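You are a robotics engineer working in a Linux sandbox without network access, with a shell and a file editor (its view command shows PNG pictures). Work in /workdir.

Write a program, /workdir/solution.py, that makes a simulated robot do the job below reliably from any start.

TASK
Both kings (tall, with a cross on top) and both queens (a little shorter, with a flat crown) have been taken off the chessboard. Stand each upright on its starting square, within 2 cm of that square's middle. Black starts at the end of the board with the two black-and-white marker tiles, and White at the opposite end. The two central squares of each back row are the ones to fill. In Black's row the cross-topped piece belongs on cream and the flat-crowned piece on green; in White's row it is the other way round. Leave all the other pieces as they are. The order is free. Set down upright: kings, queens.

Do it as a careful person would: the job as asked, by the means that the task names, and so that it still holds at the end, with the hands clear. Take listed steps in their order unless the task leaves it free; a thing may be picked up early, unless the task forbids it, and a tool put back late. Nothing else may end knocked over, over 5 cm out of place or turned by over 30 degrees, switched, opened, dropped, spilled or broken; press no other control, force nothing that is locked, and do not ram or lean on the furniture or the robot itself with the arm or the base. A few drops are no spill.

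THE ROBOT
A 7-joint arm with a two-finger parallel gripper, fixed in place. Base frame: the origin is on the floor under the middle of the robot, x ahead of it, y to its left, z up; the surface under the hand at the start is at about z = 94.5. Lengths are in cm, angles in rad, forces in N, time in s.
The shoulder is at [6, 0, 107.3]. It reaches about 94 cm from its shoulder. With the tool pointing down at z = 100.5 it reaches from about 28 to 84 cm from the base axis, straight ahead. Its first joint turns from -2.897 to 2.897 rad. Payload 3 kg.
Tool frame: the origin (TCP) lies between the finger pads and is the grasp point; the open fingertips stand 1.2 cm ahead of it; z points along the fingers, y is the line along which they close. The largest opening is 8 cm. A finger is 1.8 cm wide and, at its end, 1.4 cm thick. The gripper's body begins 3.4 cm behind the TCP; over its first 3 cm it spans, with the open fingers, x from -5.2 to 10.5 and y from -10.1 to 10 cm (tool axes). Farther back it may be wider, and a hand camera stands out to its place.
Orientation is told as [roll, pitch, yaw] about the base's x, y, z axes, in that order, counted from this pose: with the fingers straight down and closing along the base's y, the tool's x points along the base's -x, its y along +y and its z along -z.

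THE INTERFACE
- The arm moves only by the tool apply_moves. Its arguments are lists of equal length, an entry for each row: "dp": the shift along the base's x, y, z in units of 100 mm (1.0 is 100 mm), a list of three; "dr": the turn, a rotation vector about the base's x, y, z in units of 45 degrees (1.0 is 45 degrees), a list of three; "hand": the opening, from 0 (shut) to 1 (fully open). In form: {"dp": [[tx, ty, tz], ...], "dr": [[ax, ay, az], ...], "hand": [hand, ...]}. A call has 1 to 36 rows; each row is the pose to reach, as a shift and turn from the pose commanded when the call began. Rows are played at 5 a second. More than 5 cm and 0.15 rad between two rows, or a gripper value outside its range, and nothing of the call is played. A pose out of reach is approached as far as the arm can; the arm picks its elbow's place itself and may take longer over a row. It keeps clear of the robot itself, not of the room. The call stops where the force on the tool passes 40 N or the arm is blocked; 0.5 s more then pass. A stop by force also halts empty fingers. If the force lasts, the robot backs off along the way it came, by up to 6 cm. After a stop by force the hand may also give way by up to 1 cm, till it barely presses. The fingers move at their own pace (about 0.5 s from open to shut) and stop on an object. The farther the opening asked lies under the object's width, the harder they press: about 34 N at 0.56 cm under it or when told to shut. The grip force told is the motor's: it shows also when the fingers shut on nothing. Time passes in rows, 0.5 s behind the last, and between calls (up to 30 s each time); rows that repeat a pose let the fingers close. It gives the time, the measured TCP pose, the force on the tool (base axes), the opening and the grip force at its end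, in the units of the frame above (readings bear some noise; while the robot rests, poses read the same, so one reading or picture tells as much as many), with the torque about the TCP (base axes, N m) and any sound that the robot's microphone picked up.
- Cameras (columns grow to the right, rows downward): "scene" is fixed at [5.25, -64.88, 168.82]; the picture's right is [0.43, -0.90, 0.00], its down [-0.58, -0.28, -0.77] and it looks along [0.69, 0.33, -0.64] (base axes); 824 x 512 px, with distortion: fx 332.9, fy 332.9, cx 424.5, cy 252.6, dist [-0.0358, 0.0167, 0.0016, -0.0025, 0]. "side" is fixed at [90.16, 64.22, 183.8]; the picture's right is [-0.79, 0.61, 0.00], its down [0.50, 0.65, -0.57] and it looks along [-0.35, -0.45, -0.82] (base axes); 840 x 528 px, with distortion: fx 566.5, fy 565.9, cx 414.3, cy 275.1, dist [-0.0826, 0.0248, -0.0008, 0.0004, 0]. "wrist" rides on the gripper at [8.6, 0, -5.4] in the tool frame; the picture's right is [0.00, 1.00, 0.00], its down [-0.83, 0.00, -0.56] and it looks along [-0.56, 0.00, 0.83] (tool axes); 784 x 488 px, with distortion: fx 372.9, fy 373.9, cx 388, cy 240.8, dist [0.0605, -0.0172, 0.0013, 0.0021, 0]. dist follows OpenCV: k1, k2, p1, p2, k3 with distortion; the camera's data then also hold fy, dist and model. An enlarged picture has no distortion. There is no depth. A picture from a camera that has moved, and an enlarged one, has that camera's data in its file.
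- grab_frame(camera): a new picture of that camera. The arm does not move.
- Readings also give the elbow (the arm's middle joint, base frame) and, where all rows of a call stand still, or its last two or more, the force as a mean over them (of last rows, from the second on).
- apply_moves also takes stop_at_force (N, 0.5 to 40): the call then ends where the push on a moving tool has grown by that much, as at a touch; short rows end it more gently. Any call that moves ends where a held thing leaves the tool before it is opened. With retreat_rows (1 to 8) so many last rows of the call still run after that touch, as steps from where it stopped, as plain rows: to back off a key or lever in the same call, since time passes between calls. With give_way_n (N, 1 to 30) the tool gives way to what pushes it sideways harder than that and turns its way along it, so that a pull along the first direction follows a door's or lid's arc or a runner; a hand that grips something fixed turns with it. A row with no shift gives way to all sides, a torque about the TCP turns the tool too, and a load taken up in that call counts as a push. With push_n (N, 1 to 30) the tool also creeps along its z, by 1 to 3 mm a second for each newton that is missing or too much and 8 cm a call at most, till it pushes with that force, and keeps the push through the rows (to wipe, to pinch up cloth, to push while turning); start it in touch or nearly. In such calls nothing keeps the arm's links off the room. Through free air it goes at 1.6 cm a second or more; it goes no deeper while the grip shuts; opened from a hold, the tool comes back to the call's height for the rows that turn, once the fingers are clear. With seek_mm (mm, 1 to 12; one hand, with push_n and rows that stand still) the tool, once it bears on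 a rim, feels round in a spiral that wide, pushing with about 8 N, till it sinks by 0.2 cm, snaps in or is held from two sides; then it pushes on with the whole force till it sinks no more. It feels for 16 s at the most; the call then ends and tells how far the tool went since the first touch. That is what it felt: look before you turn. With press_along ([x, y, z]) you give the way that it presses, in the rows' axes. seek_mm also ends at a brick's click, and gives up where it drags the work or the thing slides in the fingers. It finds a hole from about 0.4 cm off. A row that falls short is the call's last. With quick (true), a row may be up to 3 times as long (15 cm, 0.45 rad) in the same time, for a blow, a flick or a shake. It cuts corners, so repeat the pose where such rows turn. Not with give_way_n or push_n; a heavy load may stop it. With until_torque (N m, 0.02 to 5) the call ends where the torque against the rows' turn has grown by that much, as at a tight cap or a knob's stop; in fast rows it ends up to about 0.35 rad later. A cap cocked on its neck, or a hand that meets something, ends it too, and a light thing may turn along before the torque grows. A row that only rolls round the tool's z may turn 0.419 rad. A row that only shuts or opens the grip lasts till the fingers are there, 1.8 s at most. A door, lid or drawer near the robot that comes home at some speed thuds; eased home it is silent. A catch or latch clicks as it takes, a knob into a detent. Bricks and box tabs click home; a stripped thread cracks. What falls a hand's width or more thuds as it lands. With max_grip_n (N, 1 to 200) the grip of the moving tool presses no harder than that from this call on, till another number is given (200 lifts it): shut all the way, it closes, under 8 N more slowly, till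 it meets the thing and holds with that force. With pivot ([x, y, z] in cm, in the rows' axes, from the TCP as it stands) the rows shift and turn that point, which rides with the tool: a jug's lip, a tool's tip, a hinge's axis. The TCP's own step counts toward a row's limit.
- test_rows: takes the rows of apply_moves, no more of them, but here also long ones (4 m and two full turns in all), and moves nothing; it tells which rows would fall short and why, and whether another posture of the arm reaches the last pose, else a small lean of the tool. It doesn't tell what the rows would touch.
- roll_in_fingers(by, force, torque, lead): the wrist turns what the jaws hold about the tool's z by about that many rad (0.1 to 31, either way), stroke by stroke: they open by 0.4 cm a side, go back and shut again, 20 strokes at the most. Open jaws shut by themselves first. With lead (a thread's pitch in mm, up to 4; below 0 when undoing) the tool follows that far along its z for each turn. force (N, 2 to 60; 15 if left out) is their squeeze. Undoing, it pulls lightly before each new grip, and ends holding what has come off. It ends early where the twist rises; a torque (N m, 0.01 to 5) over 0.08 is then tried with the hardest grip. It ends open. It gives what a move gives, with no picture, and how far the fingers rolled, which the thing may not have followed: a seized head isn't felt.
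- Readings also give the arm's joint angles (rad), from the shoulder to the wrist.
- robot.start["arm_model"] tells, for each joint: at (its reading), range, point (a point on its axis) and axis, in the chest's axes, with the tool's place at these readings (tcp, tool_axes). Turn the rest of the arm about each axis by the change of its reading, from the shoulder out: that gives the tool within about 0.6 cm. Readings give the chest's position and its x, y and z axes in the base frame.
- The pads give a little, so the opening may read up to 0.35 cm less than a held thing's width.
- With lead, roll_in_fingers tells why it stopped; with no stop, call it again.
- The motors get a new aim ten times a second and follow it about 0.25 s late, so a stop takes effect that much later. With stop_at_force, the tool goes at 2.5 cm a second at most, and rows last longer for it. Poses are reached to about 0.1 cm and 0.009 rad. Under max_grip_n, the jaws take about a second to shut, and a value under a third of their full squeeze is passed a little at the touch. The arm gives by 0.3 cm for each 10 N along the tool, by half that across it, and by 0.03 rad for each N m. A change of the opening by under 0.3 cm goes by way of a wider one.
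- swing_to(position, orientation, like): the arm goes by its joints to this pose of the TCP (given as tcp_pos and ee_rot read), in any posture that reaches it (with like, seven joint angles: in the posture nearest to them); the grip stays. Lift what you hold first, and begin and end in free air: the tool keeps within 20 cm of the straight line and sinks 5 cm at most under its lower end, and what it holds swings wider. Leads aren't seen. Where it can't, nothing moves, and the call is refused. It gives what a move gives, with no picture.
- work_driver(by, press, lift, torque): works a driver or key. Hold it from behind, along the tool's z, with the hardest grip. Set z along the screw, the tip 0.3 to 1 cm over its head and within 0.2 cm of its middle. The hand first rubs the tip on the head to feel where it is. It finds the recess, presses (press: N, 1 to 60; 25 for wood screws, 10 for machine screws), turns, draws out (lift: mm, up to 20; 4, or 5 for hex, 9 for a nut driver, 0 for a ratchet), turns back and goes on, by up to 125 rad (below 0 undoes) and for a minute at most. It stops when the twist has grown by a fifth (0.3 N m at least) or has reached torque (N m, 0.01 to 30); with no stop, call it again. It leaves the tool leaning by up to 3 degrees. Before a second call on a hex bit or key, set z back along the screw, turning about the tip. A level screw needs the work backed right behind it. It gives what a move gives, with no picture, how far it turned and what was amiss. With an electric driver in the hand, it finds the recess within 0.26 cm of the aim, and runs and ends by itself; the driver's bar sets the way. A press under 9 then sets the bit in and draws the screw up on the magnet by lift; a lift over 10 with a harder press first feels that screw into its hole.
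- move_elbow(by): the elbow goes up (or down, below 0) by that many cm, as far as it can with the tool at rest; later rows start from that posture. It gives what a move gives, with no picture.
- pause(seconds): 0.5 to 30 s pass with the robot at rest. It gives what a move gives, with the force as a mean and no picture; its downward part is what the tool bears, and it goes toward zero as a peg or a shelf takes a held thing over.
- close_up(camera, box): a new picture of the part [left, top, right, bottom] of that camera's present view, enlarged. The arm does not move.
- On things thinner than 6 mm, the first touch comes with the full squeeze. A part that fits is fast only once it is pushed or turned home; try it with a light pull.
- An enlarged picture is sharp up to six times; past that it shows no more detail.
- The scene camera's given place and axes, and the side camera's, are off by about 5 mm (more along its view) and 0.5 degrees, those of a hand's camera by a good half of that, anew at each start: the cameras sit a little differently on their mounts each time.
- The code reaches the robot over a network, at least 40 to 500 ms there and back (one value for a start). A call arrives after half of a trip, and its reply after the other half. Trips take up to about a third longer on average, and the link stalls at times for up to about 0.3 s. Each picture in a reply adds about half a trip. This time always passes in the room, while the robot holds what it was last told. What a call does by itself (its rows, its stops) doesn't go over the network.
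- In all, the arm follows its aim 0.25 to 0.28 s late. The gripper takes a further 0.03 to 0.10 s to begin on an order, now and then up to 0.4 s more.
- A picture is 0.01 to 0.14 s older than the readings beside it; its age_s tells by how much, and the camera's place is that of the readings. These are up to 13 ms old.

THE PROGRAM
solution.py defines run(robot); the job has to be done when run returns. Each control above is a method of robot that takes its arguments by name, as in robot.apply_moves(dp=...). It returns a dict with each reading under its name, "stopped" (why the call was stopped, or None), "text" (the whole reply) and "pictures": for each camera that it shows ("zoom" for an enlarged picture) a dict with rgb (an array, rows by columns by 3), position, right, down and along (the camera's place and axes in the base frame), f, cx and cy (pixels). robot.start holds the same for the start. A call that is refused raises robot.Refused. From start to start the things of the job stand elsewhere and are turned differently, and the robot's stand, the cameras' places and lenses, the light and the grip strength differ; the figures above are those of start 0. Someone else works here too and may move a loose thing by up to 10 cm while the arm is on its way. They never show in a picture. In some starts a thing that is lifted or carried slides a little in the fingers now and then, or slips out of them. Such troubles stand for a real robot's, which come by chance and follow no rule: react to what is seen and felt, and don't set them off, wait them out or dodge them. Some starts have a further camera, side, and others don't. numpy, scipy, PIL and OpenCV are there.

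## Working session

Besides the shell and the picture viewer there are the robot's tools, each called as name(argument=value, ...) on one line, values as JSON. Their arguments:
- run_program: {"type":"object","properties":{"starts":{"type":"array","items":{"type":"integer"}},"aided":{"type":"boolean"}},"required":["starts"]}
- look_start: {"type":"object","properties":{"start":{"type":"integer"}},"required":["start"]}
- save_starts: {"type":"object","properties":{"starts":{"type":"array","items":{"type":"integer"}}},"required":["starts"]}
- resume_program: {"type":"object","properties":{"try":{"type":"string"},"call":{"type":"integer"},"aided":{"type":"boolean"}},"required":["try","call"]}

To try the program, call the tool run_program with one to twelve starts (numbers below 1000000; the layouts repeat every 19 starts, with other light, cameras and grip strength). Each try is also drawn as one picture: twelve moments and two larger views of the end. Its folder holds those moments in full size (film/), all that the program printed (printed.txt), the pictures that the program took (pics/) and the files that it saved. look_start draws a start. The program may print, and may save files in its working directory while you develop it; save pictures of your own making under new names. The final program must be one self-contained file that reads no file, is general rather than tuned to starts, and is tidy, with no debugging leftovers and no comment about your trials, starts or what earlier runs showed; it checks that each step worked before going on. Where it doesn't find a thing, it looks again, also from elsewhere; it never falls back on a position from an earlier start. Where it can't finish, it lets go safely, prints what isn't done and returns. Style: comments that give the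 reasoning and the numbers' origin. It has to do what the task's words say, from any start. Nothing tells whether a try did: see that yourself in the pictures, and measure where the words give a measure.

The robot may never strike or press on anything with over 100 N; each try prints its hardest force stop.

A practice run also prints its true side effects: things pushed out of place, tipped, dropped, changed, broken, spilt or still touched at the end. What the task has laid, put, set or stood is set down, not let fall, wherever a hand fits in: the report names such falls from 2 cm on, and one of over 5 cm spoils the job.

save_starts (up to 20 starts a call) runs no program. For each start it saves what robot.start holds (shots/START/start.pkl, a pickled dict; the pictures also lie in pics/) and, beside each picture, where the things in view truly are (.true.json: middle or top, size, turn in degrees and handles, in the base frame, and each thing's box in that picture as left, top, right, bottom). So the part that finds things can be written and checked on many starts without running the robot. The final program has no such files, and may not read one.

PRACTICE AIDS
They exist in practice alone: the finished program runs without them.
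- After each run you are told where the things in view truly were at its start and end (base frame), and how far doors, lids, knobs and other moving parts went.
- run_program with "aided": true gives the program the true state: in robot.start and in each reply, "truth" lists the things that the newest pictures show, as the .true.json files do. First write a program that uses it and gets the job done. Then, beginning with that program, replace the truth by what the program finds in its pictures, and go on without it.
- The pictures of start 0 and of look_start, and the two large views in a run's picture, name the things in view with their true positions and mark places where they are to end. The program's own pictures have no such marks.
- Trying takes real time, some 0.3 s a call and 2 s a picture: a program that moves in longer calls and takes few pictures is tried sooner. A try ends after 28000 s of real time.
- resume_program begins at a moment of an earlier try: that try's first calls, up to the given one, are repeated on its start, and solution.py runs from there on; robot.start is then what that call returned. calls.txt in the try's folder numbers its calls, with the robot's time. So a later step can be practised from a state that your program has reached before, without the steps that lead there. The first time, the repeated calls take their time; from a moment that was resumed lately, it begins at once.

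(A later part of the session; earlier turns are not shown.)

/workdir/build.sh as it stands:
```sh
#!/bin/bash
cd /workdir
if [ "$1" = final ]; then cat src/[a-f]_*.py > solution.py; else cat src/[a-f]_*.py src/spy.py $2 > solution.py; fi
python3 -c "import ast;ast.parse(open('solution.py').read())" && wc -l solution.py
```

```bash
cd /workdir && cat src/f_job.py src/spy.py src/x_topple.py
```

```text
# ---------------------------------------------------------------------------------------------
# The job
# ---------------------------------------------------------------------------------------------
ROYALS = [f"{colour} {kind}" for colour in ("white", "black") for kind in PROFILE]
ROUNDS = 24             # a job without setbacks takes five to eight
NEAR_ENOUGH = 1.2       # from a square's middle: 2 are allowed, and pictures tell it to 0.5
# Rings of survey poses: reach, height, the camera's side (degrees from the outer side) and lean.
# The camera looks past the fingers, so two rings look outward and the last one inward.
SURVEY_RINGS = [(36, 134, 180, 0), (64, 130, 180, -5), (56, 130, 0, 0)]
# Each survey is turned by some degrees, so that it sees apart what the others had in a line.
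SURVEY_TURNS = (0, 18, -18, 9, -9, 27, -27)


class Job:
    def __init__(self, robot):
        self.robot, self.arm = robot, Arm(robot)
        self.mount = np.zeros(6)    # the hand camera's error on its mount
        self.board, self.board_sure = None, False
        self.surveys, self.survey_views = 0, []
        self.pieces = {}            # by name: the pieces, as they were last seen
        self.lost = {}              # by name: those that were no longer there
        self.stands = []            # where pieces were found standing on the table
        self.targets = {}           # by name: the ways to the pieces' squares
        self.failed = []            # ways that ended in a setback
        self.may_hop = True         # till a hop meets something that the pictures didn't show
        self.way = None             # the way that the hand has gone down, if any
        self.held = None            # the held piece, in the tool's axes
        self.origin = None          # where its foot was, and the way there

    def missing(self):
        return [name for name in ROYALS if name not in self.pieces]

    def at_home(self, piece):
        return piece.standing and np.linalg.norm(piece.foot - self.board.home(piece)) < NEAR_ENOUGH

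    def note(self, piece):
        self.pieces[piece.name] = piece
        self.lost.pop(piece.name, None)

    def lose(self, piece):
        self.pieces.pop(piece.name, None)
        self.lost[piece.name] = piece

    # ----- Looking ---------------------------------------------------------------------------
    def picture(self):
        view = View(self.robot.grab_frame(camera="wrist")["pictures"]["wrist"], self.arm)
        view.remount(self.mount)
        return view

    def look(self, *wish):
        """A list with the view that comes nearest to the wish; empty if there is no such pose."""
        pose = choose_look(*wish)
        if pose is None:
            return []
        self.arm.travel(*pose)
        return [self.picture()]

    def look_at(self, piece, earlier):
        """A further view.  A standing piece shows its outline from the side, a lying one from
        above."""
        others = [p for p in self.pieces.values() if not piece.overlaps(p)]
        balls = np.vstack([self.board.balls()] + [p.balls() for p in others])
        targets = piece.point(np.array([[1.0], [3.5], [6.0], [8.0]]))
        return self.look(targets, 70 * len(earlier), 48 if piece.standing else 70, 31, balls, earlier)

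    def survey(self):
        """Views of all the table within reach, from high above."""
        arm, views = self.arm, []
        turned = SURVEY_TURNS[self.surveys % len(SURVEY_TURNS)]
        angles = np.radians(np.array([-54, -18, 18, 54]) + turned)
        self.surveys += 1
        for radius, height, side, lean in SURVEY_RINGS:
            for angle in angles if bearing(arm.position) < 0 else angles[::-1]:
                position = np.r_[(SHOULDER + radius * heading(angle))[:2], height]
                arm.travel(position, tool_axes(angle + np.radians(side), np.radians(lean)))
                views.append(self.picture())
        self.survey_views = views
        return list(views)

    def find_board(self):
        """Measures the board and returns the views taken for that."""
        views = self.survey()
        board = locate_board(views)
        if board is None:
            raise Setback("the board isn't in sight")
        # Three close views from different sides, so that each bare square shows in one of them.
        for side, rise, distance in ((0, 62, 36), (-90, 75, 34), (180, 95, 34)):
            views += self.look([board.middle], side, rise, distance)
        fitted = measure_board(views, board)
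        board = fitted and read_board(views, fitted[0])
        if board is None:
            raise Setback("the board's squares or marker tiles couldn't be made out")
        for piece in list(self.pieces.values()):
            if self.at_home(piece):     # if the board has been moved, what stood on it went along
                self.note(replace(piece, foot=board.home(piece)))
        self.board, self.board_sure, self.mount, self.targets = board, True, fitted[1], {}
        return views

    def examine(self, guess):
        """Looks at a guess from two sides and notes the piece, if it is one.  Real pieces score
        0.57 or more; seams and grooves stay under 0.45 upright and under 0.58 lying."""
        views = self.look_at(guess, [])
        if not views or (piece := identify(guess, views)).score < 0.35:
            return
        views += self.look_at(piece, views)
        piece = identify(piece, views)
        twin = replace(piece, kind="king" if piece.kind == "queen" else "queen")
        if not piece.standing and twin.name in self.lost and piece.name not in self.lost:
            piece = fit_resting(twin, views)    # lying, the two kinds look much alike
        rival = self.pieces.get(piece.name)
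        if piece.score > max(0.5 if piece.standing else 0.58, rival.score if rival else 0):
            self.note(piece)
            if piece.standing:
                self.stands.append(piece.foot)

    def search(self, views):
        """Examines what the views suggest while pieces are missing, standing ones first."""
        for scan in (scan_standing, scan_lying):
            if not views or not self.missing():
                return
            for guess in scan(views, self.board):
                if self.missing() and not any(guess.overlaps(p) for p in self.pieces.values()):
                    self.examine(guess)

    def find_pieces(self, views):
        """A lost piece is sought round its last place first, then all over the table."""
        for piece, side in itertools.product(list(self.lost.values()), (0, 120, 240)):
            views += self.look([piece.foot], side, 62, 40)
        self.search(views)
        for _ in range(2):
            if self.missing() and self.surveys < len(SURVEY_TURNS):
                self.search(self.survey())

    def confirm(self, piece):
        """Checks that the piece is where it is thought to be, and notes where exactly.  A bare
        square among other pieces may score 0.47 in one view, but not 0.42 in several."""
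        views = []
        for needed in (0.52, 0.42, 0.42):
            views += self.look_at(piece, views)
            if views and (seen := fit_resting(piece, views)).score > needed:
                self.note(seen)
                return True
        self.lose(piece)
        return False

    # ----- Handling --------------------------------------------------------------------------
    def take(self, piece, way):
        """Goes down to the piece and closes the fingers on it."""
        arm = self.arm
        arm.travel(way.path[0], way.axes)
        self.way, arm.opening = way, way.opening
        arm.must_move(way.path[1:2], way.axes)
        # Someone may have moved it meanwhile.  From here it scores 0.56 or more, its empty place
        # 0.32 at the most, and it is located to 0.3 cm.
        seen = fit_resting(piece, [self.picture()])
        shift = (seen.point(way.grip[0]) - piece.point(way.grip[0])) * [1, 1, 0]
        if seen.score < 0.42 or np.linalg.norm(shift) > 1.0:
            raise Setback(f"the {piece.name} isn't where it was seen")
        self.way = way = way.shifted(shift)
        touched = arm.move(way.path[1:], step=1.0, stop_at_force=4)
        if np.linalg.norm(arm.position - way.path[3]) > 0.7:
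            raise Setback(f"the hand didn't get to the {piece.name} ({touched})")
        arm.settle(arm.position + 0.2 * UP if touched else way.path[3])
        arm.set_fingers(0)
        if not arm.holding:
            raise Setback(f"the fingers missed the {piece.name}")
        # The fingers bring the piece to the middle between them.
        height, lean = way.grip[0], np.radians(way.grip[1])
        gripped = (seen.point(height) - arm.position) @ arm.axes * [1, 0, 1]
        axis = np.array([np.sin(lean), 0, -np.cos(lean)])
        self.held = replace(seen, foot=gripped - height * axis, axis=axis)
        self.origin = seen.foot, way

    def check_hold(self):
        if not self.arm.holding:
            raise Setback(f"the {self.held.name} slipped out")

    def hop(self, target):
        """Carries the piece just taken low over the table, and leaves it at the target."""
        arm, above = self.arm, self.way.path[2]
        shift = (target - self.origin[0]) * [1, 1, 0]
        stopped = arm.move([above, above + shift], step=1.0, stop_at_force=4)
        self.way = self.way.shifted((arm.aim[0] - above) * [1, 1, 0])
        self.check_hold()
        if stopped:
            self.may_hop = False
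            raise Setback(f"the {self.held.name} met something ({stopped})")
        self.set_down()

    def put(self, target, way):
        """Carries the held piece over all others, and leaves it with its foot at the target."""
        arm = self.arm
        self.rise()
        self.check_hold()
        arm.travel(way.path[0], way.axes)
        self.check_hold()
        view = self.picture()
        if self.board_sure and self.board.distance(target) < 0:
            self.board_sure = board_in_place(view, self.board)
            if not self.board_sure:
                raise Setback("the board isn't where it was seen")
        held = replace(self.held, foot=arm.position + arm.axes @ self.held.foot,
                       axis=arm.axes @ self.held.axis)
        seen = fit_held(held, view, arm)
        end = target - way.axes @ self.held.foot
        # If the piece hangs askew, its foot and the fingers share the error, since both have to
        # pass between the neighbours.  How far it has slid down is left to the touch.
        if seen.score > 0.45:
            end -= (seen.foot - held.foot) * [0.5, 0.5, 0]
        self.way = way = way.shifted(end - way.path[3])
        arm.settle(way.path[0])
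        self.set_down(arm.move(way.path[1:3], way.axes, step=1.5, stop_at_force=4))

    def set_down(self, stopped=None):
        """Lowers the held piece the last bit, unless that has been `stopped` already, and leaves
        it.  A stop comes 0.25 s late; at 0.4 cm/s that adds 3 N, too little to tip the piece."""
        arm, end = self.arm, self.way.path[3]
        stopped = stopped or arm.move([end - 1.2 * UP], step=0.08, stop_at_force=2)
        self.check_hold()
        # A piece that has slid in the fingers touches early, but by less than 2 cm.
        if not stopped or "force" not in stopped or np.linalg.norm(arm.position - end) > 2:
            raise Setback(f"the {self.held.name} didn't come to rest ({stopped})")
        self.release()

    def release(self):
        self.arm.set_fingers(self.way.opening if self.way else OPENING)
        self.held = None
        self.rise()

    def rise(self):
        """Leaves by the way that the hand came down, if it did, up to carrying height."""
        if self.way:
            path = self.way.path[::-1]
            above = path[path[:, 2] > self.arm.position[2] + 0.5]
            if len(above):
                self.arm.must_move(above, step=1.5)
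            self.way = None

    def recover(self):
        """After a setback: puts back what is held and brings the hand up into free air."""
        arm, board = self.arm, self.board
        if self.held and arm.holding:
            self.put(*self.origin)
        elif self.held:
            # It has slipped out, and may stand under the hand.
            foot = np.r_[arm.position[:2], board.table_z]
            foot += BOARD_RISE * UP * (board.distance(foot) < 0)
            piece = replace(self.held, foot=foot, axis=UP)
            self.lose(piece)
            self.release()
            self.confirm(piece)
        elif self.way:
            self.release()

    def let_go(self):
        """The last resort: lowers what is held where it is till it touches, and leaves it."""
        arm, top = self.arm, self.arm.position
        arm.move([np.r_[top[:2], TABLE_Z]], step=0.3, stop_at_force=3)
        arm.set_fingers(OPENING)
        arm.move([top + 6 * UP])

    # ----- The whole -------------------------------------------------------------------------
    def plan(self):
        """The next piece, as it is and as it is to rest, and the ways to take and to put it."""
        board = self.board
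        # A lost piece may still be there unseen, so its place is kept clear of too.
        pieces = [*self.pieces.values(), *self.lost.values()]
        sources = {p: Ways(p, board) for p in self.pieces.values() if not self.at_home(p)}
        for piece in sources:
            if piece.name not in self.targets:
                placed = replace(piece, foot=board.home(piece), axis=UP)
                self.targets[piece.name] = Ways(placed, board)
        targets = {p: self.targets[p.name] for p in sources}
        for piece in choose_order(sources, targets, pieces, board):
            others = [p for p in pieces if p is not piece]
            takes, puts = (ways[piece].best(others, self.failed) for ways in (sources, targets))
            spots, clutter = free_spots(piece, others, board, self.stands, self.survey_views)
            spots = [(spot, hop and self.may_hop) for spot, hop in spots]
            plan = choose_transfer(piece, takes, puts, others, board, spots, clutter)
            if plan:
                return piece, *plan
        return None

    def step(self):
        """Looks, and moves one piece.  Returns whether another round is called for."""
        views = [] if self.board_sure else self.find_board()
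        for piece in list(self.pieces.values()):
            if not self.at_home(piece):
                self.confirm(piece)
        self.find_pieces(views)
        plan = self.plan()
        if plan is None:
            # The last look: a piece may have been disturbed after it was set down.
            placed = [p for p in self.pieces.values() if self.at_home(p)]
            return not all([self.confirm(p) and self.at_home(self.pieces[p.name]) for p in placed])
        piece, goal, take, put = plan
        try:
            self.take(piece, take)
            if put:
                self.put(goal.foot, put)
            else:
                self.hop(goal.foot)
        except Setback:
            self.failed += [take, put] if self.held and put else [take]
            raise
        self.note(goal)
        if self.at_home(goal):
            self.confirm(goal)
        return True

    def work(self):
        arm = self.arm
        # 130 is well above all things; the first swing begins from there.
        arm.move([np.r_[arm.position[:2], max(arm.position[2], 130)]], step=4)
        for round_ in range(ROUNDS + 1):
            try:
                self.recover()
                if round_ == ROUNDS or not self.step():
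                    break
            except Setback as setback:
                print(f"Setback: {setback}.")
        if arm.holding:
            self.let_go()
        for name in ROYALS:
            if name not in self.pieces:
                print(f"Not done: the {name} wasn't found.")
            elif not self.at_home(self.pieces[name]):
                print(f"Not done: the {name} isn't on its square.")


def run(robot):
    Job(robot).work()


# ======== development harness (not part of the final program) ========
import pickle, time, builtins
_log=open('log.txt','w')
def log(*a): _log.write(' '.join(map(str,a))+'\n'); _log.flush()
def print(*a): log('PRINT',*a); builtins.print(*a)
def r1(x): return np.round(np.asarray(x,float),1).tolist()
KEYS=('time','tcp_pos','ee_rot','wrist_force','torque','gripper_width','finger_force','joint angles','elbow','chest position','chest axes','mean force',"joints allow a turn about the tool's z of")
class Spy:
    def __init__(s,robot): s.r=robot; s.start=robot.start; s.Refused=robot.Refused; s.truth=robot.start.get('truth',[]); s.last=robot.start; s.n=0; s.prev=None; s.pic=None
    def royals(s): return [t for t in s.truth if t['name'] in('chess king','chess queen')]
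    def __getattr__(s,name):
        def call(**kw):
            try: r=getattr(s.r,name)(**kw)
            except s.Refused as e: log('REFUSED',name,kw,'from',s.last['joint angles'],s.last['tcp_pos'],e); raise
            s.n+=1
            if 'truth' in r: s.truth=r['truth']
            if name=='grab_frame': s.pic=r['pictures']['wrist']
            if 'tcp_pos' in r:
                s.last=r
                extra=[l for l in r['text'].split('\n') if l.split(':')[0] not in KEYS and not l.startswith(('hardest press','stops so far')) and 'changed by as much' not in l]
                if extra: log('     !',s.n,name,r['time'],r['tcp_pos'],'w',r['gripper_width'],extra)
            R=s.royals()
            if len(R)==4:
                if s.prev:
                    for a,b in zip(s.prev,R):
                        d=np.subtract(b['centre'],a['centre'])
                        near=min(np.linalg.norm(np.subtract(b['centre'],s.last['tcp_pos'])),np.linalg.norm(np.subtract(a['centre'],s.tcp)))
                        if np.linalg.norm(d)>0.5 and (near>6 or b['tilt']>20): log('   MOVED',s.n,name,s.last['time'],b['name'],a['centre'],'->',b['centre'],'tilt',b['tilt'],'tcp',s.tcp,s.last['tcp_pos'])
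                s.prev=R; s.tcp=s.last['tcp_pos']
            return r
        return call
class DevJob(Job):
    shots=0; tag='x'
    def true(s,point):
        R=s.robot.royals()
        if not R: return ''
        t=min(R,key=lambda t:np.linalg.norm(np.array(t['centre'])-point))
        return f"[true {t['name'][6:]} d={r1(np.array(t['centre'])-point)} tilt {t['tilt']}]"
    def desc(s,p): return f"{p.name} {r1(p.foot)} {'' if p.standing else 'lying '+str(r1(p.axis))} s={p.score:.2f} "+s.true(p.point(4.85 if p.kind=='king' else 4.3))
    def at(s): return f"#{s.robot.n} t={s.robot.last['time']}"
    def picture(s):
        v=super().picture(); p=dict(s.robot.pic); p['rgb']=cv2.imencode('.jpg',p['rgb'],[cv2.IMWRITE_JPEG_QUALITY,97])[1]; a=s.arm
        pickle.dump(dict(pic=p,truth=s.robot.truth,position=a.position,axes=a.axes,width=a.width,joints=a.joints,mount=s.mount,board=s.board and vars(s.board)),open(f's{s.shots:03d}_{s.tag}.pkl','wb')); s.shots+=1
        return v
    def survey(s): s.tag='survey'; log('survey',s.at()); r=super().survey(); s.tag='board'; return r
    def find_board(s):
        r=super().find_board(); log('board',r1(s.board.middle),r1(np.degrees(s.board.yaw)),len(s.board.empty),s.at()); return r
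    def find_pieces(s,v): s.tag='local'; return super().find_pieces(v)
    def examine(s,g):
        s.tag='examine'; old=dict(s.pieces); n=s.shots; super().examine(g)
        log(f'  examine s{n}',r1(g.foot),'' if g.standing else 'lying',f'{g.score:.2f} ->',*[s.desc(p) for k,p in s.pieces.items() if old.get(k) is not p])
    def confirm(s,p):
        s.tag='confirm'; n=s.shots; ok=super().confirm(p)
        log(f'  confirm s{n} x{s.shots-n}',s.desc(s.pieces[p.name]) if ok else 'LOST '+s.desc(p)); return ok
    def plan(s):
        t=time.process_time(); r=super().plan()
        if r: log('PLAN',r[0].name,r1(reach(r[0].foot)),'->' if r[3] else 'HOP',r1(r[1].foot),r1(reach(r[1].foot)),r1(r[2].grip),r1([r[2].worth,(r[3] or r[2]).worth]),f'{time.process_time()-t:.1f}s',s.at())
        else: log('PLAN none',s.at())
        return r
    def take(s,p,w):
        s.tag='near'; super().take(p,w); log('  taken w',s.arm.width,s.true(s.arm.position+s.arm.axes@(s.held.point(4.85 if p.kind=='king' else 4.3))),s.at())
    def put(s,t,w): s.tag='hover'; super().put(t,w); log('  put',s.true(t+4.5*UP),s.at())
    def hop(s,t): super().hop(t); log('  hopped',s.true(t+4.5*UP),s.at())
    def release(s):
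        log('  release at',s.way and r1(s.arm.position-s.way.path[3]),'w',s.arm.width,'F',s.robot.last['wrist_force'],s.true(s.arm.position-2.5*UP)); super().release()
def run(robot):
    job=DevJob(Spy(robot)); job.work(); log('END',job.at(),job.shots)
def run(real):
    robot=Spy(real); arm=Arm(robot)
    arm.move([np.r_[arm.position[:2],130]],step=4)
    R=robot.royals(); rng=np.random.default_rng(int(abs(robot.start['tcp_pos'][0]*1000+robot.start['pictures']['wrist']['f']*100)))
    sq=[t for t in robot.truth if t['name'].startswith('square')]
    board=Board(np.mean([t['top'] for t in sq],0),np.radians(sq[0]['yaw']))
    P=[Piece('',t['name'][6:],np.r_[t['centre'][:2],94.5]) for t in R]
    done=0
    for i in rng.permutation(len(P)):
        p=P[i]; others=[q for q in P if q is not p]
        for _ in range(30):
            d=heading(rng.uniform(0,2*np.pi)); end=p.foot+9*d
            if board.distance(end)>5 and end[0]>36 and reach(end)<90 and all(min(np.linalg.norm(q.foot-p.foot-k*d) for k in (-3,3,6,9))>5 for q in others): break
        else: continue
        a=replace(p,foot=p.foot-3.5*d); ways=Ways(a,board,[(8.6,l) for l in (0,10,20,30,40,50)],hop=6*d).best(others)
        if not ways: continue
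        way=max(ways.values(),key=lambda w:w.worth)
        arm.travel(way.path[0],way.axes); arm.opening=0
        arm.move(way.path[1:],way.axes); arm.move([way.path[3]+6.5*d],step=1); arm.move([way.path[1]+6*d,way.path[0]+6*d]); arm.set_fingers(4)
        robot.pause(seconds=3); log('TOPPLED',i,p.kind,r1(p.foot),r1(d),robot.royals()[i]['centre'],robot.royals()[i]['tilt'])
        done+=1
        if done==2: break
    arm.move([np.r_[(arm.position[:2]-SHOULDER[:2])*0.7+SHOULDER[:2],130]],step=4)
    robot.start=dict(robot.last); job=DevJob(robot); job.work(); log('END',job.at(),job.shots)
```

```bash
cd /workdir && cat t13.py && ./build.sh dev src/x_topple.py && (time python3 t13.py) 2>&1 | tail -60
```

```text
from layouts import *
ROWS='xxx..x.x xxx..xxx .....xx. ...xx... ..x..... ...x.... xx..xxxx xxx..xxx'.split()
EMPTY=frozenset((f,r) for r in range(8) for f in range(8) if ROWS[r][f]=='.')
def setup(n):
    T,sq,b=layout(n); b.empty=EMPTY
    P=[t for t in T if t['name'] in('chess king','chess queen')]
    names=[('black','king'),('black','queen'),('white','king'),('white','queen')]
    assert [t['name'][6:] for t in P]==[k for c,k in names]
    return b,[Piece(c,k,np.array([*t['centre'][:2],94.5])) for (c,k),t in zip(names,P)]
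class Flat:
    edges=None
    def sample(s,im,p): return np.zeros(p.shape[:-1]+(2,)),np.ones(p.shape[:-1],bool)
if __name__=='__main__':
  for n in map(int,sys.argv[1:]):
    b,pieces=setup(n); stands=[p.foot for p in pieces]; t0=time.time(); out=[]
    tg={p:Ways(replace(p,foot=b.home(p)),b) for p in pieces}
    for it in range(9):
        todo=[p for p in pieces if np.linalg.norm(p.foot-b.home(p))>1]
        if not todo: break
        src={p:Ways(p,b) for p in todo}
        p=choose_order(src,tg,pieces,b)[0]; others=[o for o in pieces if o is not p]
        plan=choose_transfer(p,src[p].best(others),tg[p].best(others),others,b,*free_spots(p,others,b,stands,[Flat()]))
        if not plan: out.append('NO PLAN '+p.name); break
        g,take,put=plan; t=g.foot
        out.append(f"{p.colour[0]}{p.kind[0].upper()} {reach(p.foot):.0f}>{reach(t):.0f}{'' if t[2]>96 else 's' if put else 'hop%.0f'%np.linalg.norm(t-p.foot)} h{take.grip[0]} l{take.grip[1]:.0f} {take.worth:.1f}/{(put or take).worth:.1f}")
        p.foot=t
    print(n,f'{time.time()-t0:.0f}s',' | '.join(out))
1497 solution.py

real	0m0.781s
user	0m0.667s
sys	0m0.136s
```

```bash
cd /workdir && (time python3 t13.py 0 1 2 3 4 5 6 7 8 9 10 11 12 13 14 15 16 17 18) 2>&1 | tail -30
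```

```text
0 8s wQ 48>60 h6.8 l0 1.6/1.5 | wK 38>63 h6.7 l0 1.6/1.5 | bK 59>78 h6.7 l-10 1.5/-0.5 | bQ 80>72hop9 h6.8 l-20 1.4/1.4 | bQ 72>75 h6.8 l10 1.5/0.8
1 16s wQ 28>36hop9 h6.8 l10 1.5/1.5 | wQ 36>53 h6.8 l0 1.6/1.5 | wK 62>56 h6.7 l0 1.6/1.5 | bK 90>60s h6.7 l40 1.1/1.2 | bK 60>72 h6.7 l0 1.6/0.6 | bQ 73>70 h6.8 l0 1.6/1.3
2 8s wQ 58>43 h6.8 l0 1.6/1.5 | wK 57>46 h6.7 l0 1.6/1.5 | bQ 87>72hop15 h6.8 l25 1.3/1.3 | bQ 72>58 h6.8 l0 1.6/1.5 | bK 94>72hop22 h6.7 l55 0.7/0.7 | bK 72>61 h6.7 l0 1.6/0.5
3 7s wQ 33>45 h6.8 l0 1.6/1.5 | bK 70>65 h6.7 l0 1.6/0.6 | wK 60>49 h6.7 l0 1.6/1.5 | bQ 64>62 h6.8 l0 1.6/1.3
4 6s wQ 33>64 h6.8 l0 1.6/1.5 | bK 84>77 h6.7 l-20 1.2/-0.5 | wK 38>68 h6.7 l0 1.6/1.5 | bQ 88>72hop16 h6.8 l30 1.2/1.2 | bQ 72>73 h6.8 l0 1.6/1.2
5 7s wQ 37>62 h6.8 l0 1.6/1.5 | wK 41>66 h6.7 l0 1.6/1.5 | bK 82>77 h6.7 l20 1.3/-0.7 | bQ 83>72hop12 h6.8 l25 1.2/1.2 | bQ 72>74 h6.8 l0 1.6/1.2
6 14s wQ 49>53 h6.8 l0 1.6/1.5 | bK 80>68hop12 h6.7 l20 1.3/1.3 | wK 77>72hop6 h6.7 l10 1.4/1.4 | wK 72>57 h6.7 l0 1.6/1.5 | bQ 86>72hop19 h6.8 l25 1.2/1.2 | bQ 72>64 h6.8 l0 1.6/1.5 | bK 68>67 h6.7 l0 1.6/0.5
7 11s wQ 25>44hop21 h6.8 l-20 1.2/1.2 | wQ 44>52 h6.8 l0 1.6/1.5 | wK 35>55 h6.7 l0 1.6/1.5 | bK 91>60hop31 h6.7 l40 0.6/0.6 | bK 60>72 h6.7 l0 1.6/0.6 | bQ 69>69 h6.8 l0 1.6/1.3
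8 13s wQ 52>53 h6.8 l0 1.6/1.5 | wK 70>57 h6.7 l0 1.6/1.5 | bQ 89>44s h6.8 l35 1.1/1.2 | bQ 44>66 h6.8 l0 1.6/1.5 | bK 82>72hop10 h6.7 l-20 1.4/1.4 | bK 72>70 h6.7 l0 1.6/0.3
9 8s wQ 53>46 h6.8 l0 1.5/1.5 | bQ 47>61 h6.8 l0 1.6/1.5 | wK 50>50 h6.7 l0 1.6/1.5 | bK 86>72hop14 h6.7 l25 1.3/1.3 | bK 72>63 h6.7 l0 1.6/0.5
10 7s wQ 43>47 h6.8 l0 1.6/1.5 | wK 56>50 h6.7 l0 1.6/1.5 | bQ 73>61 h6.8 l0 1.6/1.5 | bK 69>64 h6.7 l0 1.6/0.5
11 7s wQ 48>67 h6.8 l0 1.6/1.5 | bK 72>83 h6.7 l25 0.4/-0.8 | bQ 76>79 h6.8 l20 1.4/0.1 | wK 78>72hop6 h6.7 l-10 1.5/1.5 | wK 72>71 h6.7 l0 1.6/1.5
12 8s wQ 32>53 h6.8 l0 1.6/1.5 | wK 52>57 h6.7 l0 1.6/1.5 | bK 86>72hop14 h6.7 l30 1.2/1.2 | bK 72>73 h6.7 l0 1.6/0.6 | bQ 69>70 h6.8 l0 1.6/1.3
13 7s wK 69>74 h6.7 l10 1.5/0.8 | wQ 46>71 h6.8 l0 1.6/1.3 | bK 92>72hop21 h6.7 l55 0.9/0.9 | bK 72>87 h7.2 l40 0.4/-1.7 | bQ 48>84 h6.8 l30 1.3/-0.4
14 12s wQ 36>48 h6.8 l0 1.6/1.5 | wK 63>52 h6.7 l0 1.6/1.5 | bQ 85>68s h6.8 l25 1.2/1.3 | bQ 68>62 h6.8 l0 1.6/1.5 | bK 76>72hop6 h6.7 l-10 1.5/1.5 | bK 72>65 h6.7 l0 1.6/0.4
15 7s bK 71>69 h6.7 l0 1.6/0.6 | bQ 67>73 h6.8 l0 1.5/1.2 | wQ 88>72hop19 h6.8 l35 1.1/1.1 | wQ 72>79 h6.8 l20 1.3/0.3 | wK 70>75 h6.7 l10 1.5/0.7
16 8s wQ 43>42 h6.8 l0 1.6/1.5 | wK 56>46 h6.7 l0 1.6/1.5 | bK 62>60 h6.7 l0 1.6/0.6 | bQ 74>68hop6 h6.8 l-10 1.5/1.5 | bQ 68>58 h6.8 l0 1.6/1.3
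17 9s wQ 44>51 h6.8 l0 1.6/1.5 | wK 52>55 h6.7 l0 1.6/1.5 | bQ 80>72hop8 h6.8 l-20 1.4/1.4 | bQ 72>65 h6.8 l0 1.6/1.5 | bK 84>72hop12 h6.7 l-20 1.4/1.4 | bK 72>68 h6.7 l0 1.6/0.3
18 7s wQ 36>63 h6.8 l0 1.6/1.5 | wK 64>66 h6.7 l0 1.6/1.5 | bK 85>82 h6.7 l-20 1.3/-0.6 | bQ 90>72hop18 h6.8 l35 1.2/1.2 | bQ 72>79 h6.8 l20 1.4/0.1

real	2m49.745s
user	2m32.794s
sys	0m17.101s
```

run_program(starts=[14,16,17,5], aided=true)

```text
start 14: the program ran to its end; ended at 493 s after 237 calls; force stops 0; side effects: none; picture: runs/029_start14/film.png
truly, at the start (base frame, cm): chess king middle [82.4, -1.1, 99.3], turned 97.0 degrees; square e8 top [55.0, 42.8, 98.1], turned 1.0 degrees; chess queen middle [91.3, 2.1, 98.8], turned -173.0 degrees; square d8 top [51.1, 42.7, 98.1], turned 1.0 degrees; chess king middle [65.9, -19.9, 99.3], turned 12.0 degrees; square e1 top [55.5, 15.3, 98.1], turned 1.0 degrees; chess queen middle [39.8, -12.8, 98.8], turned 90.0 degrees; square d1 top [51.6, 15.2, 98.1], turned 1.0 degrees; chess pawn middle [39.4, 38.5, 101.1], turned -16.0 degrees; chess rook middle [39.2, 42.5, 101.7], turned 90.0 degrees; chess pawn middle [39.7, 19.1, 101.1], turned -74.0 degrees; chess rook middle [39.8, 15.0, 101.7], turned -118.0 degrees; chess pawn middle [43.6, 38.6, 101.1], turned -156.0 degrees; chess knight middle [43.5, 42.4, 101.9], turned -50.0 degrees; chess pawn middle [43.8, 19.0, 101.1], turned -176.0 degrees; chess pawn middle [47.4, 31.0, 101.1], turned -27.0 degrees
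truly, at the end (base frame, cm): chess king middle [55.2, 42.4, 102.9], turned 41.0 degrees; square e8 top [55.0, 42.8, 98.1], turned 1.0 degrees; chess queen middle [50.9, 42.7, 102.4], turned -94.0 degrees; square d8 top [51.1, 42.7, 98.1], turned 1.0 degrees; chess king middle [55.5, 15.2, 102.9], turned -12.0 degrees; square e1 top [55.5, 15.3, 98.1], turned 1.0 degrees; chess queen middle [51.5, 15.2, 102.4], turned 70.0 degrees; square d1 top [51.6, 15.2, 98.1], turned 1.0 degrees; chess knight middle [43.5, 42.4, 101.9], turned -50.0 degrees; chess pawn middle [43.6, 38.6, 101.1], turned -156.0 degrees; chess pawn middle [39.4, 38.5, 101.1], turned -16.0 degrees; chess rook middle [39.2, 42.5, 101.7], turned 90.0 degrees; chess pawn middle [47.4, 31.0, 101.1], turned -27.0 degrees; chess bishop middle [47.2, 42.7, 102.0], turned -37.0 degrees; chess pawn middle [51.3, 34.9, 101.1], turned -158.0 degrees; chess pawn middle [51.5, 27.1, 101.1], turned -26.0 degrees
truly, parts that move: clock lever turns from -4 (shut) to 4 (open) degrees: -3.5 at the start, -3.5 to -3.5 on the way, -3.5 at the end; top drawer slides from 0 (shut) to 300 (open) mm: 0 at the start, 0 to 0 on the way, 0 at the end; clock start key slides from 0 (shut) to 2 (open) mm: -0 at the start, -0 to -0 on the way, -0 at the end; clock reset key slides from 0 (shut) to 2 (open) mm: -0 at the start, -0 to -0 on the way, -0 at the end
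Setback: a move ended early (stopped in row 9: the held thing left the tool; the commanded pose is now the measured one).

start 16: the program ran to its end; ended at 715 s after 288 calls; force stops 0; side effects: none; picture: runs/029_start16/film.png
truly, at the start (base frame, cm): chess king middle [67.9, -5.7, 99.3], turned -52.0 degrees; square e8 top [48.7, 42.8, 98.1], turned 1.0 degrees; chess queen middle [80.2, 2.0, 98.8], turned 89.0 degrees; square d8 top [44.8, 42.7, 98.1], turned 1.0 degrees; chess king middle [62.0, 0.0, 99.3], turned 0.0 degrees; square e1 top [49.2, 15.3, 98.1], turned 1.0 degrees; chess queen middle [44.9, -19.0, 98.8], turned -43.0 degrees; square d1 top [45.3, 15.2, 98.1], turned 1.0 degrees; chess knight middle [37.2, 15.2, 101.9], turned 150.0 degrees; chess bishop middle [41.5, 15.2, 102.0], turned -179.0 degrees; chess rook middle [33.5, 15.0, 101.7], turned -118.0 degrees; chess bishop middle [53.1, 15.4, 102.0], turned 81.0 degrees
truly, at the end (base frame, cm): chess king middle [48.8, 42.7, 102.9], turned 37.0 degrees; square e8 top [48.7, 42.8, 98.1], turned 1.0 degrees; chess queen middle [45.2, 42.7, 102.4], turned -141.0 degrees; square d8 top [44.8, 42.7, 98.1], turned 1.0 degrees; chess king middle [49.1, 15.1, 103.0], turned 156.0 degrees; square e1 top [49.2, 15.3, 98.1], turned 1.0 degrees; chess queen middle [45.1, 15.2, 102.4], turned 125.0 degrees; square d1 top [45.3, 15.2, 98.1], turned 1.0 degrees; chess bishop middle [53.1, 15.4, 102.0], turned 81.0 degrees; chess bishop middle [41.5, 15.2, 102.0], turned -179.0 degrees; chess knight middle [37.2, 15.2, 101.9], turned 150.0 degrees; chess rook middle [60.8, 15.5, 101.7], turned -70.0 degrees; chess pawn middle [53.2, 19.3, 101.1], turned -169.0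 degrees; chess pawn middle [41.3, 19.1, 101.1], turned -2.0 degrees; chess pawn middle [56.9, 19.3, 101.1], turned 90.0 degrees; chess rook middle [33.5, 15.0, 101.7], turned -118.0 degrees
truly, parts that move: clock start key slides from 0 (shut) to 2 (open) mm: -0 at the start, -0 to -0 on the way, -0 at the end; clock lever turns from -4 (shut) to 4 (open) degrees: -3.5 at the start, -3.5 to -3.5 on the way, -3.5 at the end; clock reset key slides from 0 (shut) to 2 (open) mm: -0 at the start, -0 to -0 on the way, -0 at the end; emergency stop button slides from 0 (shut) to 6 (open) mm: 0 at the start, 0 to 0 on the way, 0 at the end; top drawer slides from 0 (shut) to 300 (open) mm: 0 at the start, 0 to 0 on the way, 0 at the end; middle drawer slides from 0 (shut) to 300 (open) mm: 0 at the start, 0 to 0 on the way, 0 at the end
Setback: the white queen slipped out.
Setback: a move ended early (stopped in row 10: the held thing left the tool; the commanded pose is now the measured one).

start 17: the program ran to its end; ended at 458 s after 213 calls; force stops 0; side effects: none; picture: runs/029_start17/film.png
truly, at the start (base frame, cm): chess king middle [89.4, -10.1, 99.3], turned -89.0 degrees; square e8 top [58.6, 42.8, 98.1], turned 1.0 degrees; chess queen middle [83.5, -20.6, 98.8], turned -45.0 degrees; square d8 top [54.7, 42.7, 98.1], turned 1.0 degrees; chess king middle [56.0, -12.6, 99.3], turned 179.0 degrees; square e1 top [59.1, 15.3, 98.1], turned 1.0 degrees; chess queen middle [49.8, 3.9, 98.8], turned -74.0 degrees; square d1 top [55.2, 15.2, 98.1], turned 1.0 degrees; chess knight middle [47.1, 15.2, 101.9], turned 150.0 degrees; chess bishop middle [51.4, 15.2, 102.0], turned -179.0 degrees; chess rook middle [43.4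, 15.0, 101.7], turned -118.0 degrees; chess pawn middle [47.4, 19.0, 101.1], turned -176.0 degrees; chess pawn middle [51.2, 19.1, 101.1], turned -2.0 degrees; chess pawn middle [43.3, 19.1, 101.1], turned -74.0 degrees; chess bishop middle [63.0, 15.4, 102.0], turned 81.0 degrees; chess pawn middle [55.1, 27.1, 101.1], turned -26.0 degrees
truly, at the end (base frame, cm): chess king middle [58.5, 42.8, 102.9], turned -88.0 degrees; square e8 top [58.6, 42.8, 98.1], turned 1.0 degrees; chess queen middle [54.9, 42.7, 102.4], turned 105.0 degrees; square d8 top [54.7, 42.7, 98.1], turned 1.0 degrees; chess king middle [59.0, 15.4, 102.9], turned 149.0 degrees; square e1 top [59.1, 15.3, 98.1], turned 1.0 degrees; chess queen middle [55.1, 15.2, 102.4], turned -7.0 degrees; square d1 top [55.2, 15.2, 98.1], turned 1.0 degrees; chess knight middle [47.1, 15.2, 101.9], turned 150.0 degrees; chess rook middle [43.4, 15.0, 101.7], turned -118.0 degrees; chess bishop middle [51.4, 15.2, 102.0], turned -179.0 degrees; chess pawn middle [47.4, 19.0, 101.1], turned -176.0 degrees; chess pawn middle [43.3, 19.1, 101.1], turned -74.0 degrees; chess pawn middle [51.2, 19.1, 101.1], turned -2.0 degrees; chess bishop middle [63.0, 15.4, 102.0], turned 81.0 degrees; chess pawn middle [63.1, 19.3, 101.1], turned -169.0 degrees
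truly, parts that move: clock start key slides from 0 (shut) to 2 (open) mm: -0 at the start, -0 to -0 on the way, -0 at the end; clock reset key slides from 0 (shut) to 2 (open) mm: -0 at the start, -0 to -0 on the way, -0 at the end; clock lever turns from -4 (shut) to 4 (open) degrees: -3.5 at the start, -3.5 to -3.5 on the way, -3.5 at the end; top drawer slides from 0 (shut) to 300 (open) mm: 0 at the start, 0 to 0 on the way, 0 at the end; emergency stop button slides from 0 (shut) to 6 (open) mm: 0 at the start, 0 to 0 on the way, 0 at the end

start 5: the program ran to its end; ended at 676 s after 331 calls; force stops 0; side effects: none; picture: runs/029_start5/film.png
truly, at the start (base frame, cm): chess king middle [57.1, -63.8, 99.3], turned 147.0 degrees; square e8 top [81.5, -14.0, 98.1], turned -44.0 degrees; chess queen middle [68.7, -54.3, 98.8], turned 59.0 degrees; square d8 top [78.7, -11.3, 98.1], turned -44.0 degrees; chess king middle [24.2, -36.9, 99.3], turned -65.0 degrees; square e1 top [62.4, -33.7, 98.1], turned -44.0 degrees; chess queen middle [29.8, -28.9, 98.8], turned -137.0 degrees; square d1 top [59.6, -31.0, 98.1], turned -44.0 degrees; chess rook middle [51.2, -22.9, 101.7], turned -163.0 degrees; chess pawn middle [53.9, -19.9, 101.1], turned -119.0 degrees; chess knight middle [53.8, -25.3, 101.9], turned 105.0 degrees; chess pawn middle [56.8, -22.8, 101.1], turned 139.0 degrees; chess bishop middle [56.9, -28.3, 102.0], turned 136.0 degrees; chess pawn middle [59.6, -25.5, 101.1], turned -47.0 degrees; chess pawn middle [67.8, -16.9, 101.1], turned -72.0 degrees; chess pawn middle [67.9, -22.6, 101.1], turned -71.0 degrees
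truly, at the end (base frame, cm): chess king middle [81.6, -14.0, 102.9], turned -145.0 degrees; square e8 top [81.5, -14.0, 98.1], turned -44.0 degrees; chess queen middle [78.8, -11.2, 102.4], turned 156.0 degrees; square d8 top [78.7, -11.3, 98.1], turned -44.0 degrees; chess king middle [62.4, -33.7, 102.9], turned -92.0 degrees; square e1 top [62.5, -33.7, 98.1], turned -44.0 degrees; chess queen middle [59.6, -31.0, 102.4], turned 168.0 degrees; square d1 top [59.6, -31.0, 98.1], turned -44.0 degrees; chess knight middle [73.1, -6.0, 101.9], turned -95.0 degrees; chess pawn middle [70.5, -8.8, 101.1], turned 159.0 degrees; chess rook middle [70.2, -2.9, 101.7], turned 45.0 degrees; chess pawn middle [67.5, -5.9, 101.1], turned -61.0 degrees; chess bishop middle [75.9, -8.5, 102.0], turned -82.0 degrees; chess pawn middle [67.8, -16.9, 101.1], turned -72.0 degrees; chess pawn middle [73.3, -16.8, 101.1], turned 157.0 degrees; chess pawn middle [67.9, -22.6, 101.1], turned -71.0 degrees
truly, parts that move: clock lever turns from -4 (shut) to 4 (open) degrees: -3.5 at the start, -3.5 to -3.5 on the way, -3.5 at the end; top drawer slides from 0 (shut) to 300 (open) mm: 0 at the start, 0 to 0 on the way, 0 at the end; pendant start key slides from 0 (shut) to 1 (open) mm: -0 at the start, -0 to -0 on the way, -0 at the end; emergency stop button slides from 0 (shut) to 6 (open) mm: 0 at the start, 0 to 0 on the way, 0 at the end; clock start key slides from 0 (shut) to 2 (open) mm: -0 at the start, -0 to -0 on the way, -0 at the end; clock reset key slides from 0 (shut) to 2 (open) mm: -0 at the start, -0 to -0 on the way, -0 at the end
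Setback: a swing ended early (the held thing left the tool; the commanded pose is now the measured one).
Setback: a move ended early (stopped in row 16: the held thing left the tool; the commanded pose is now the measured one).
```

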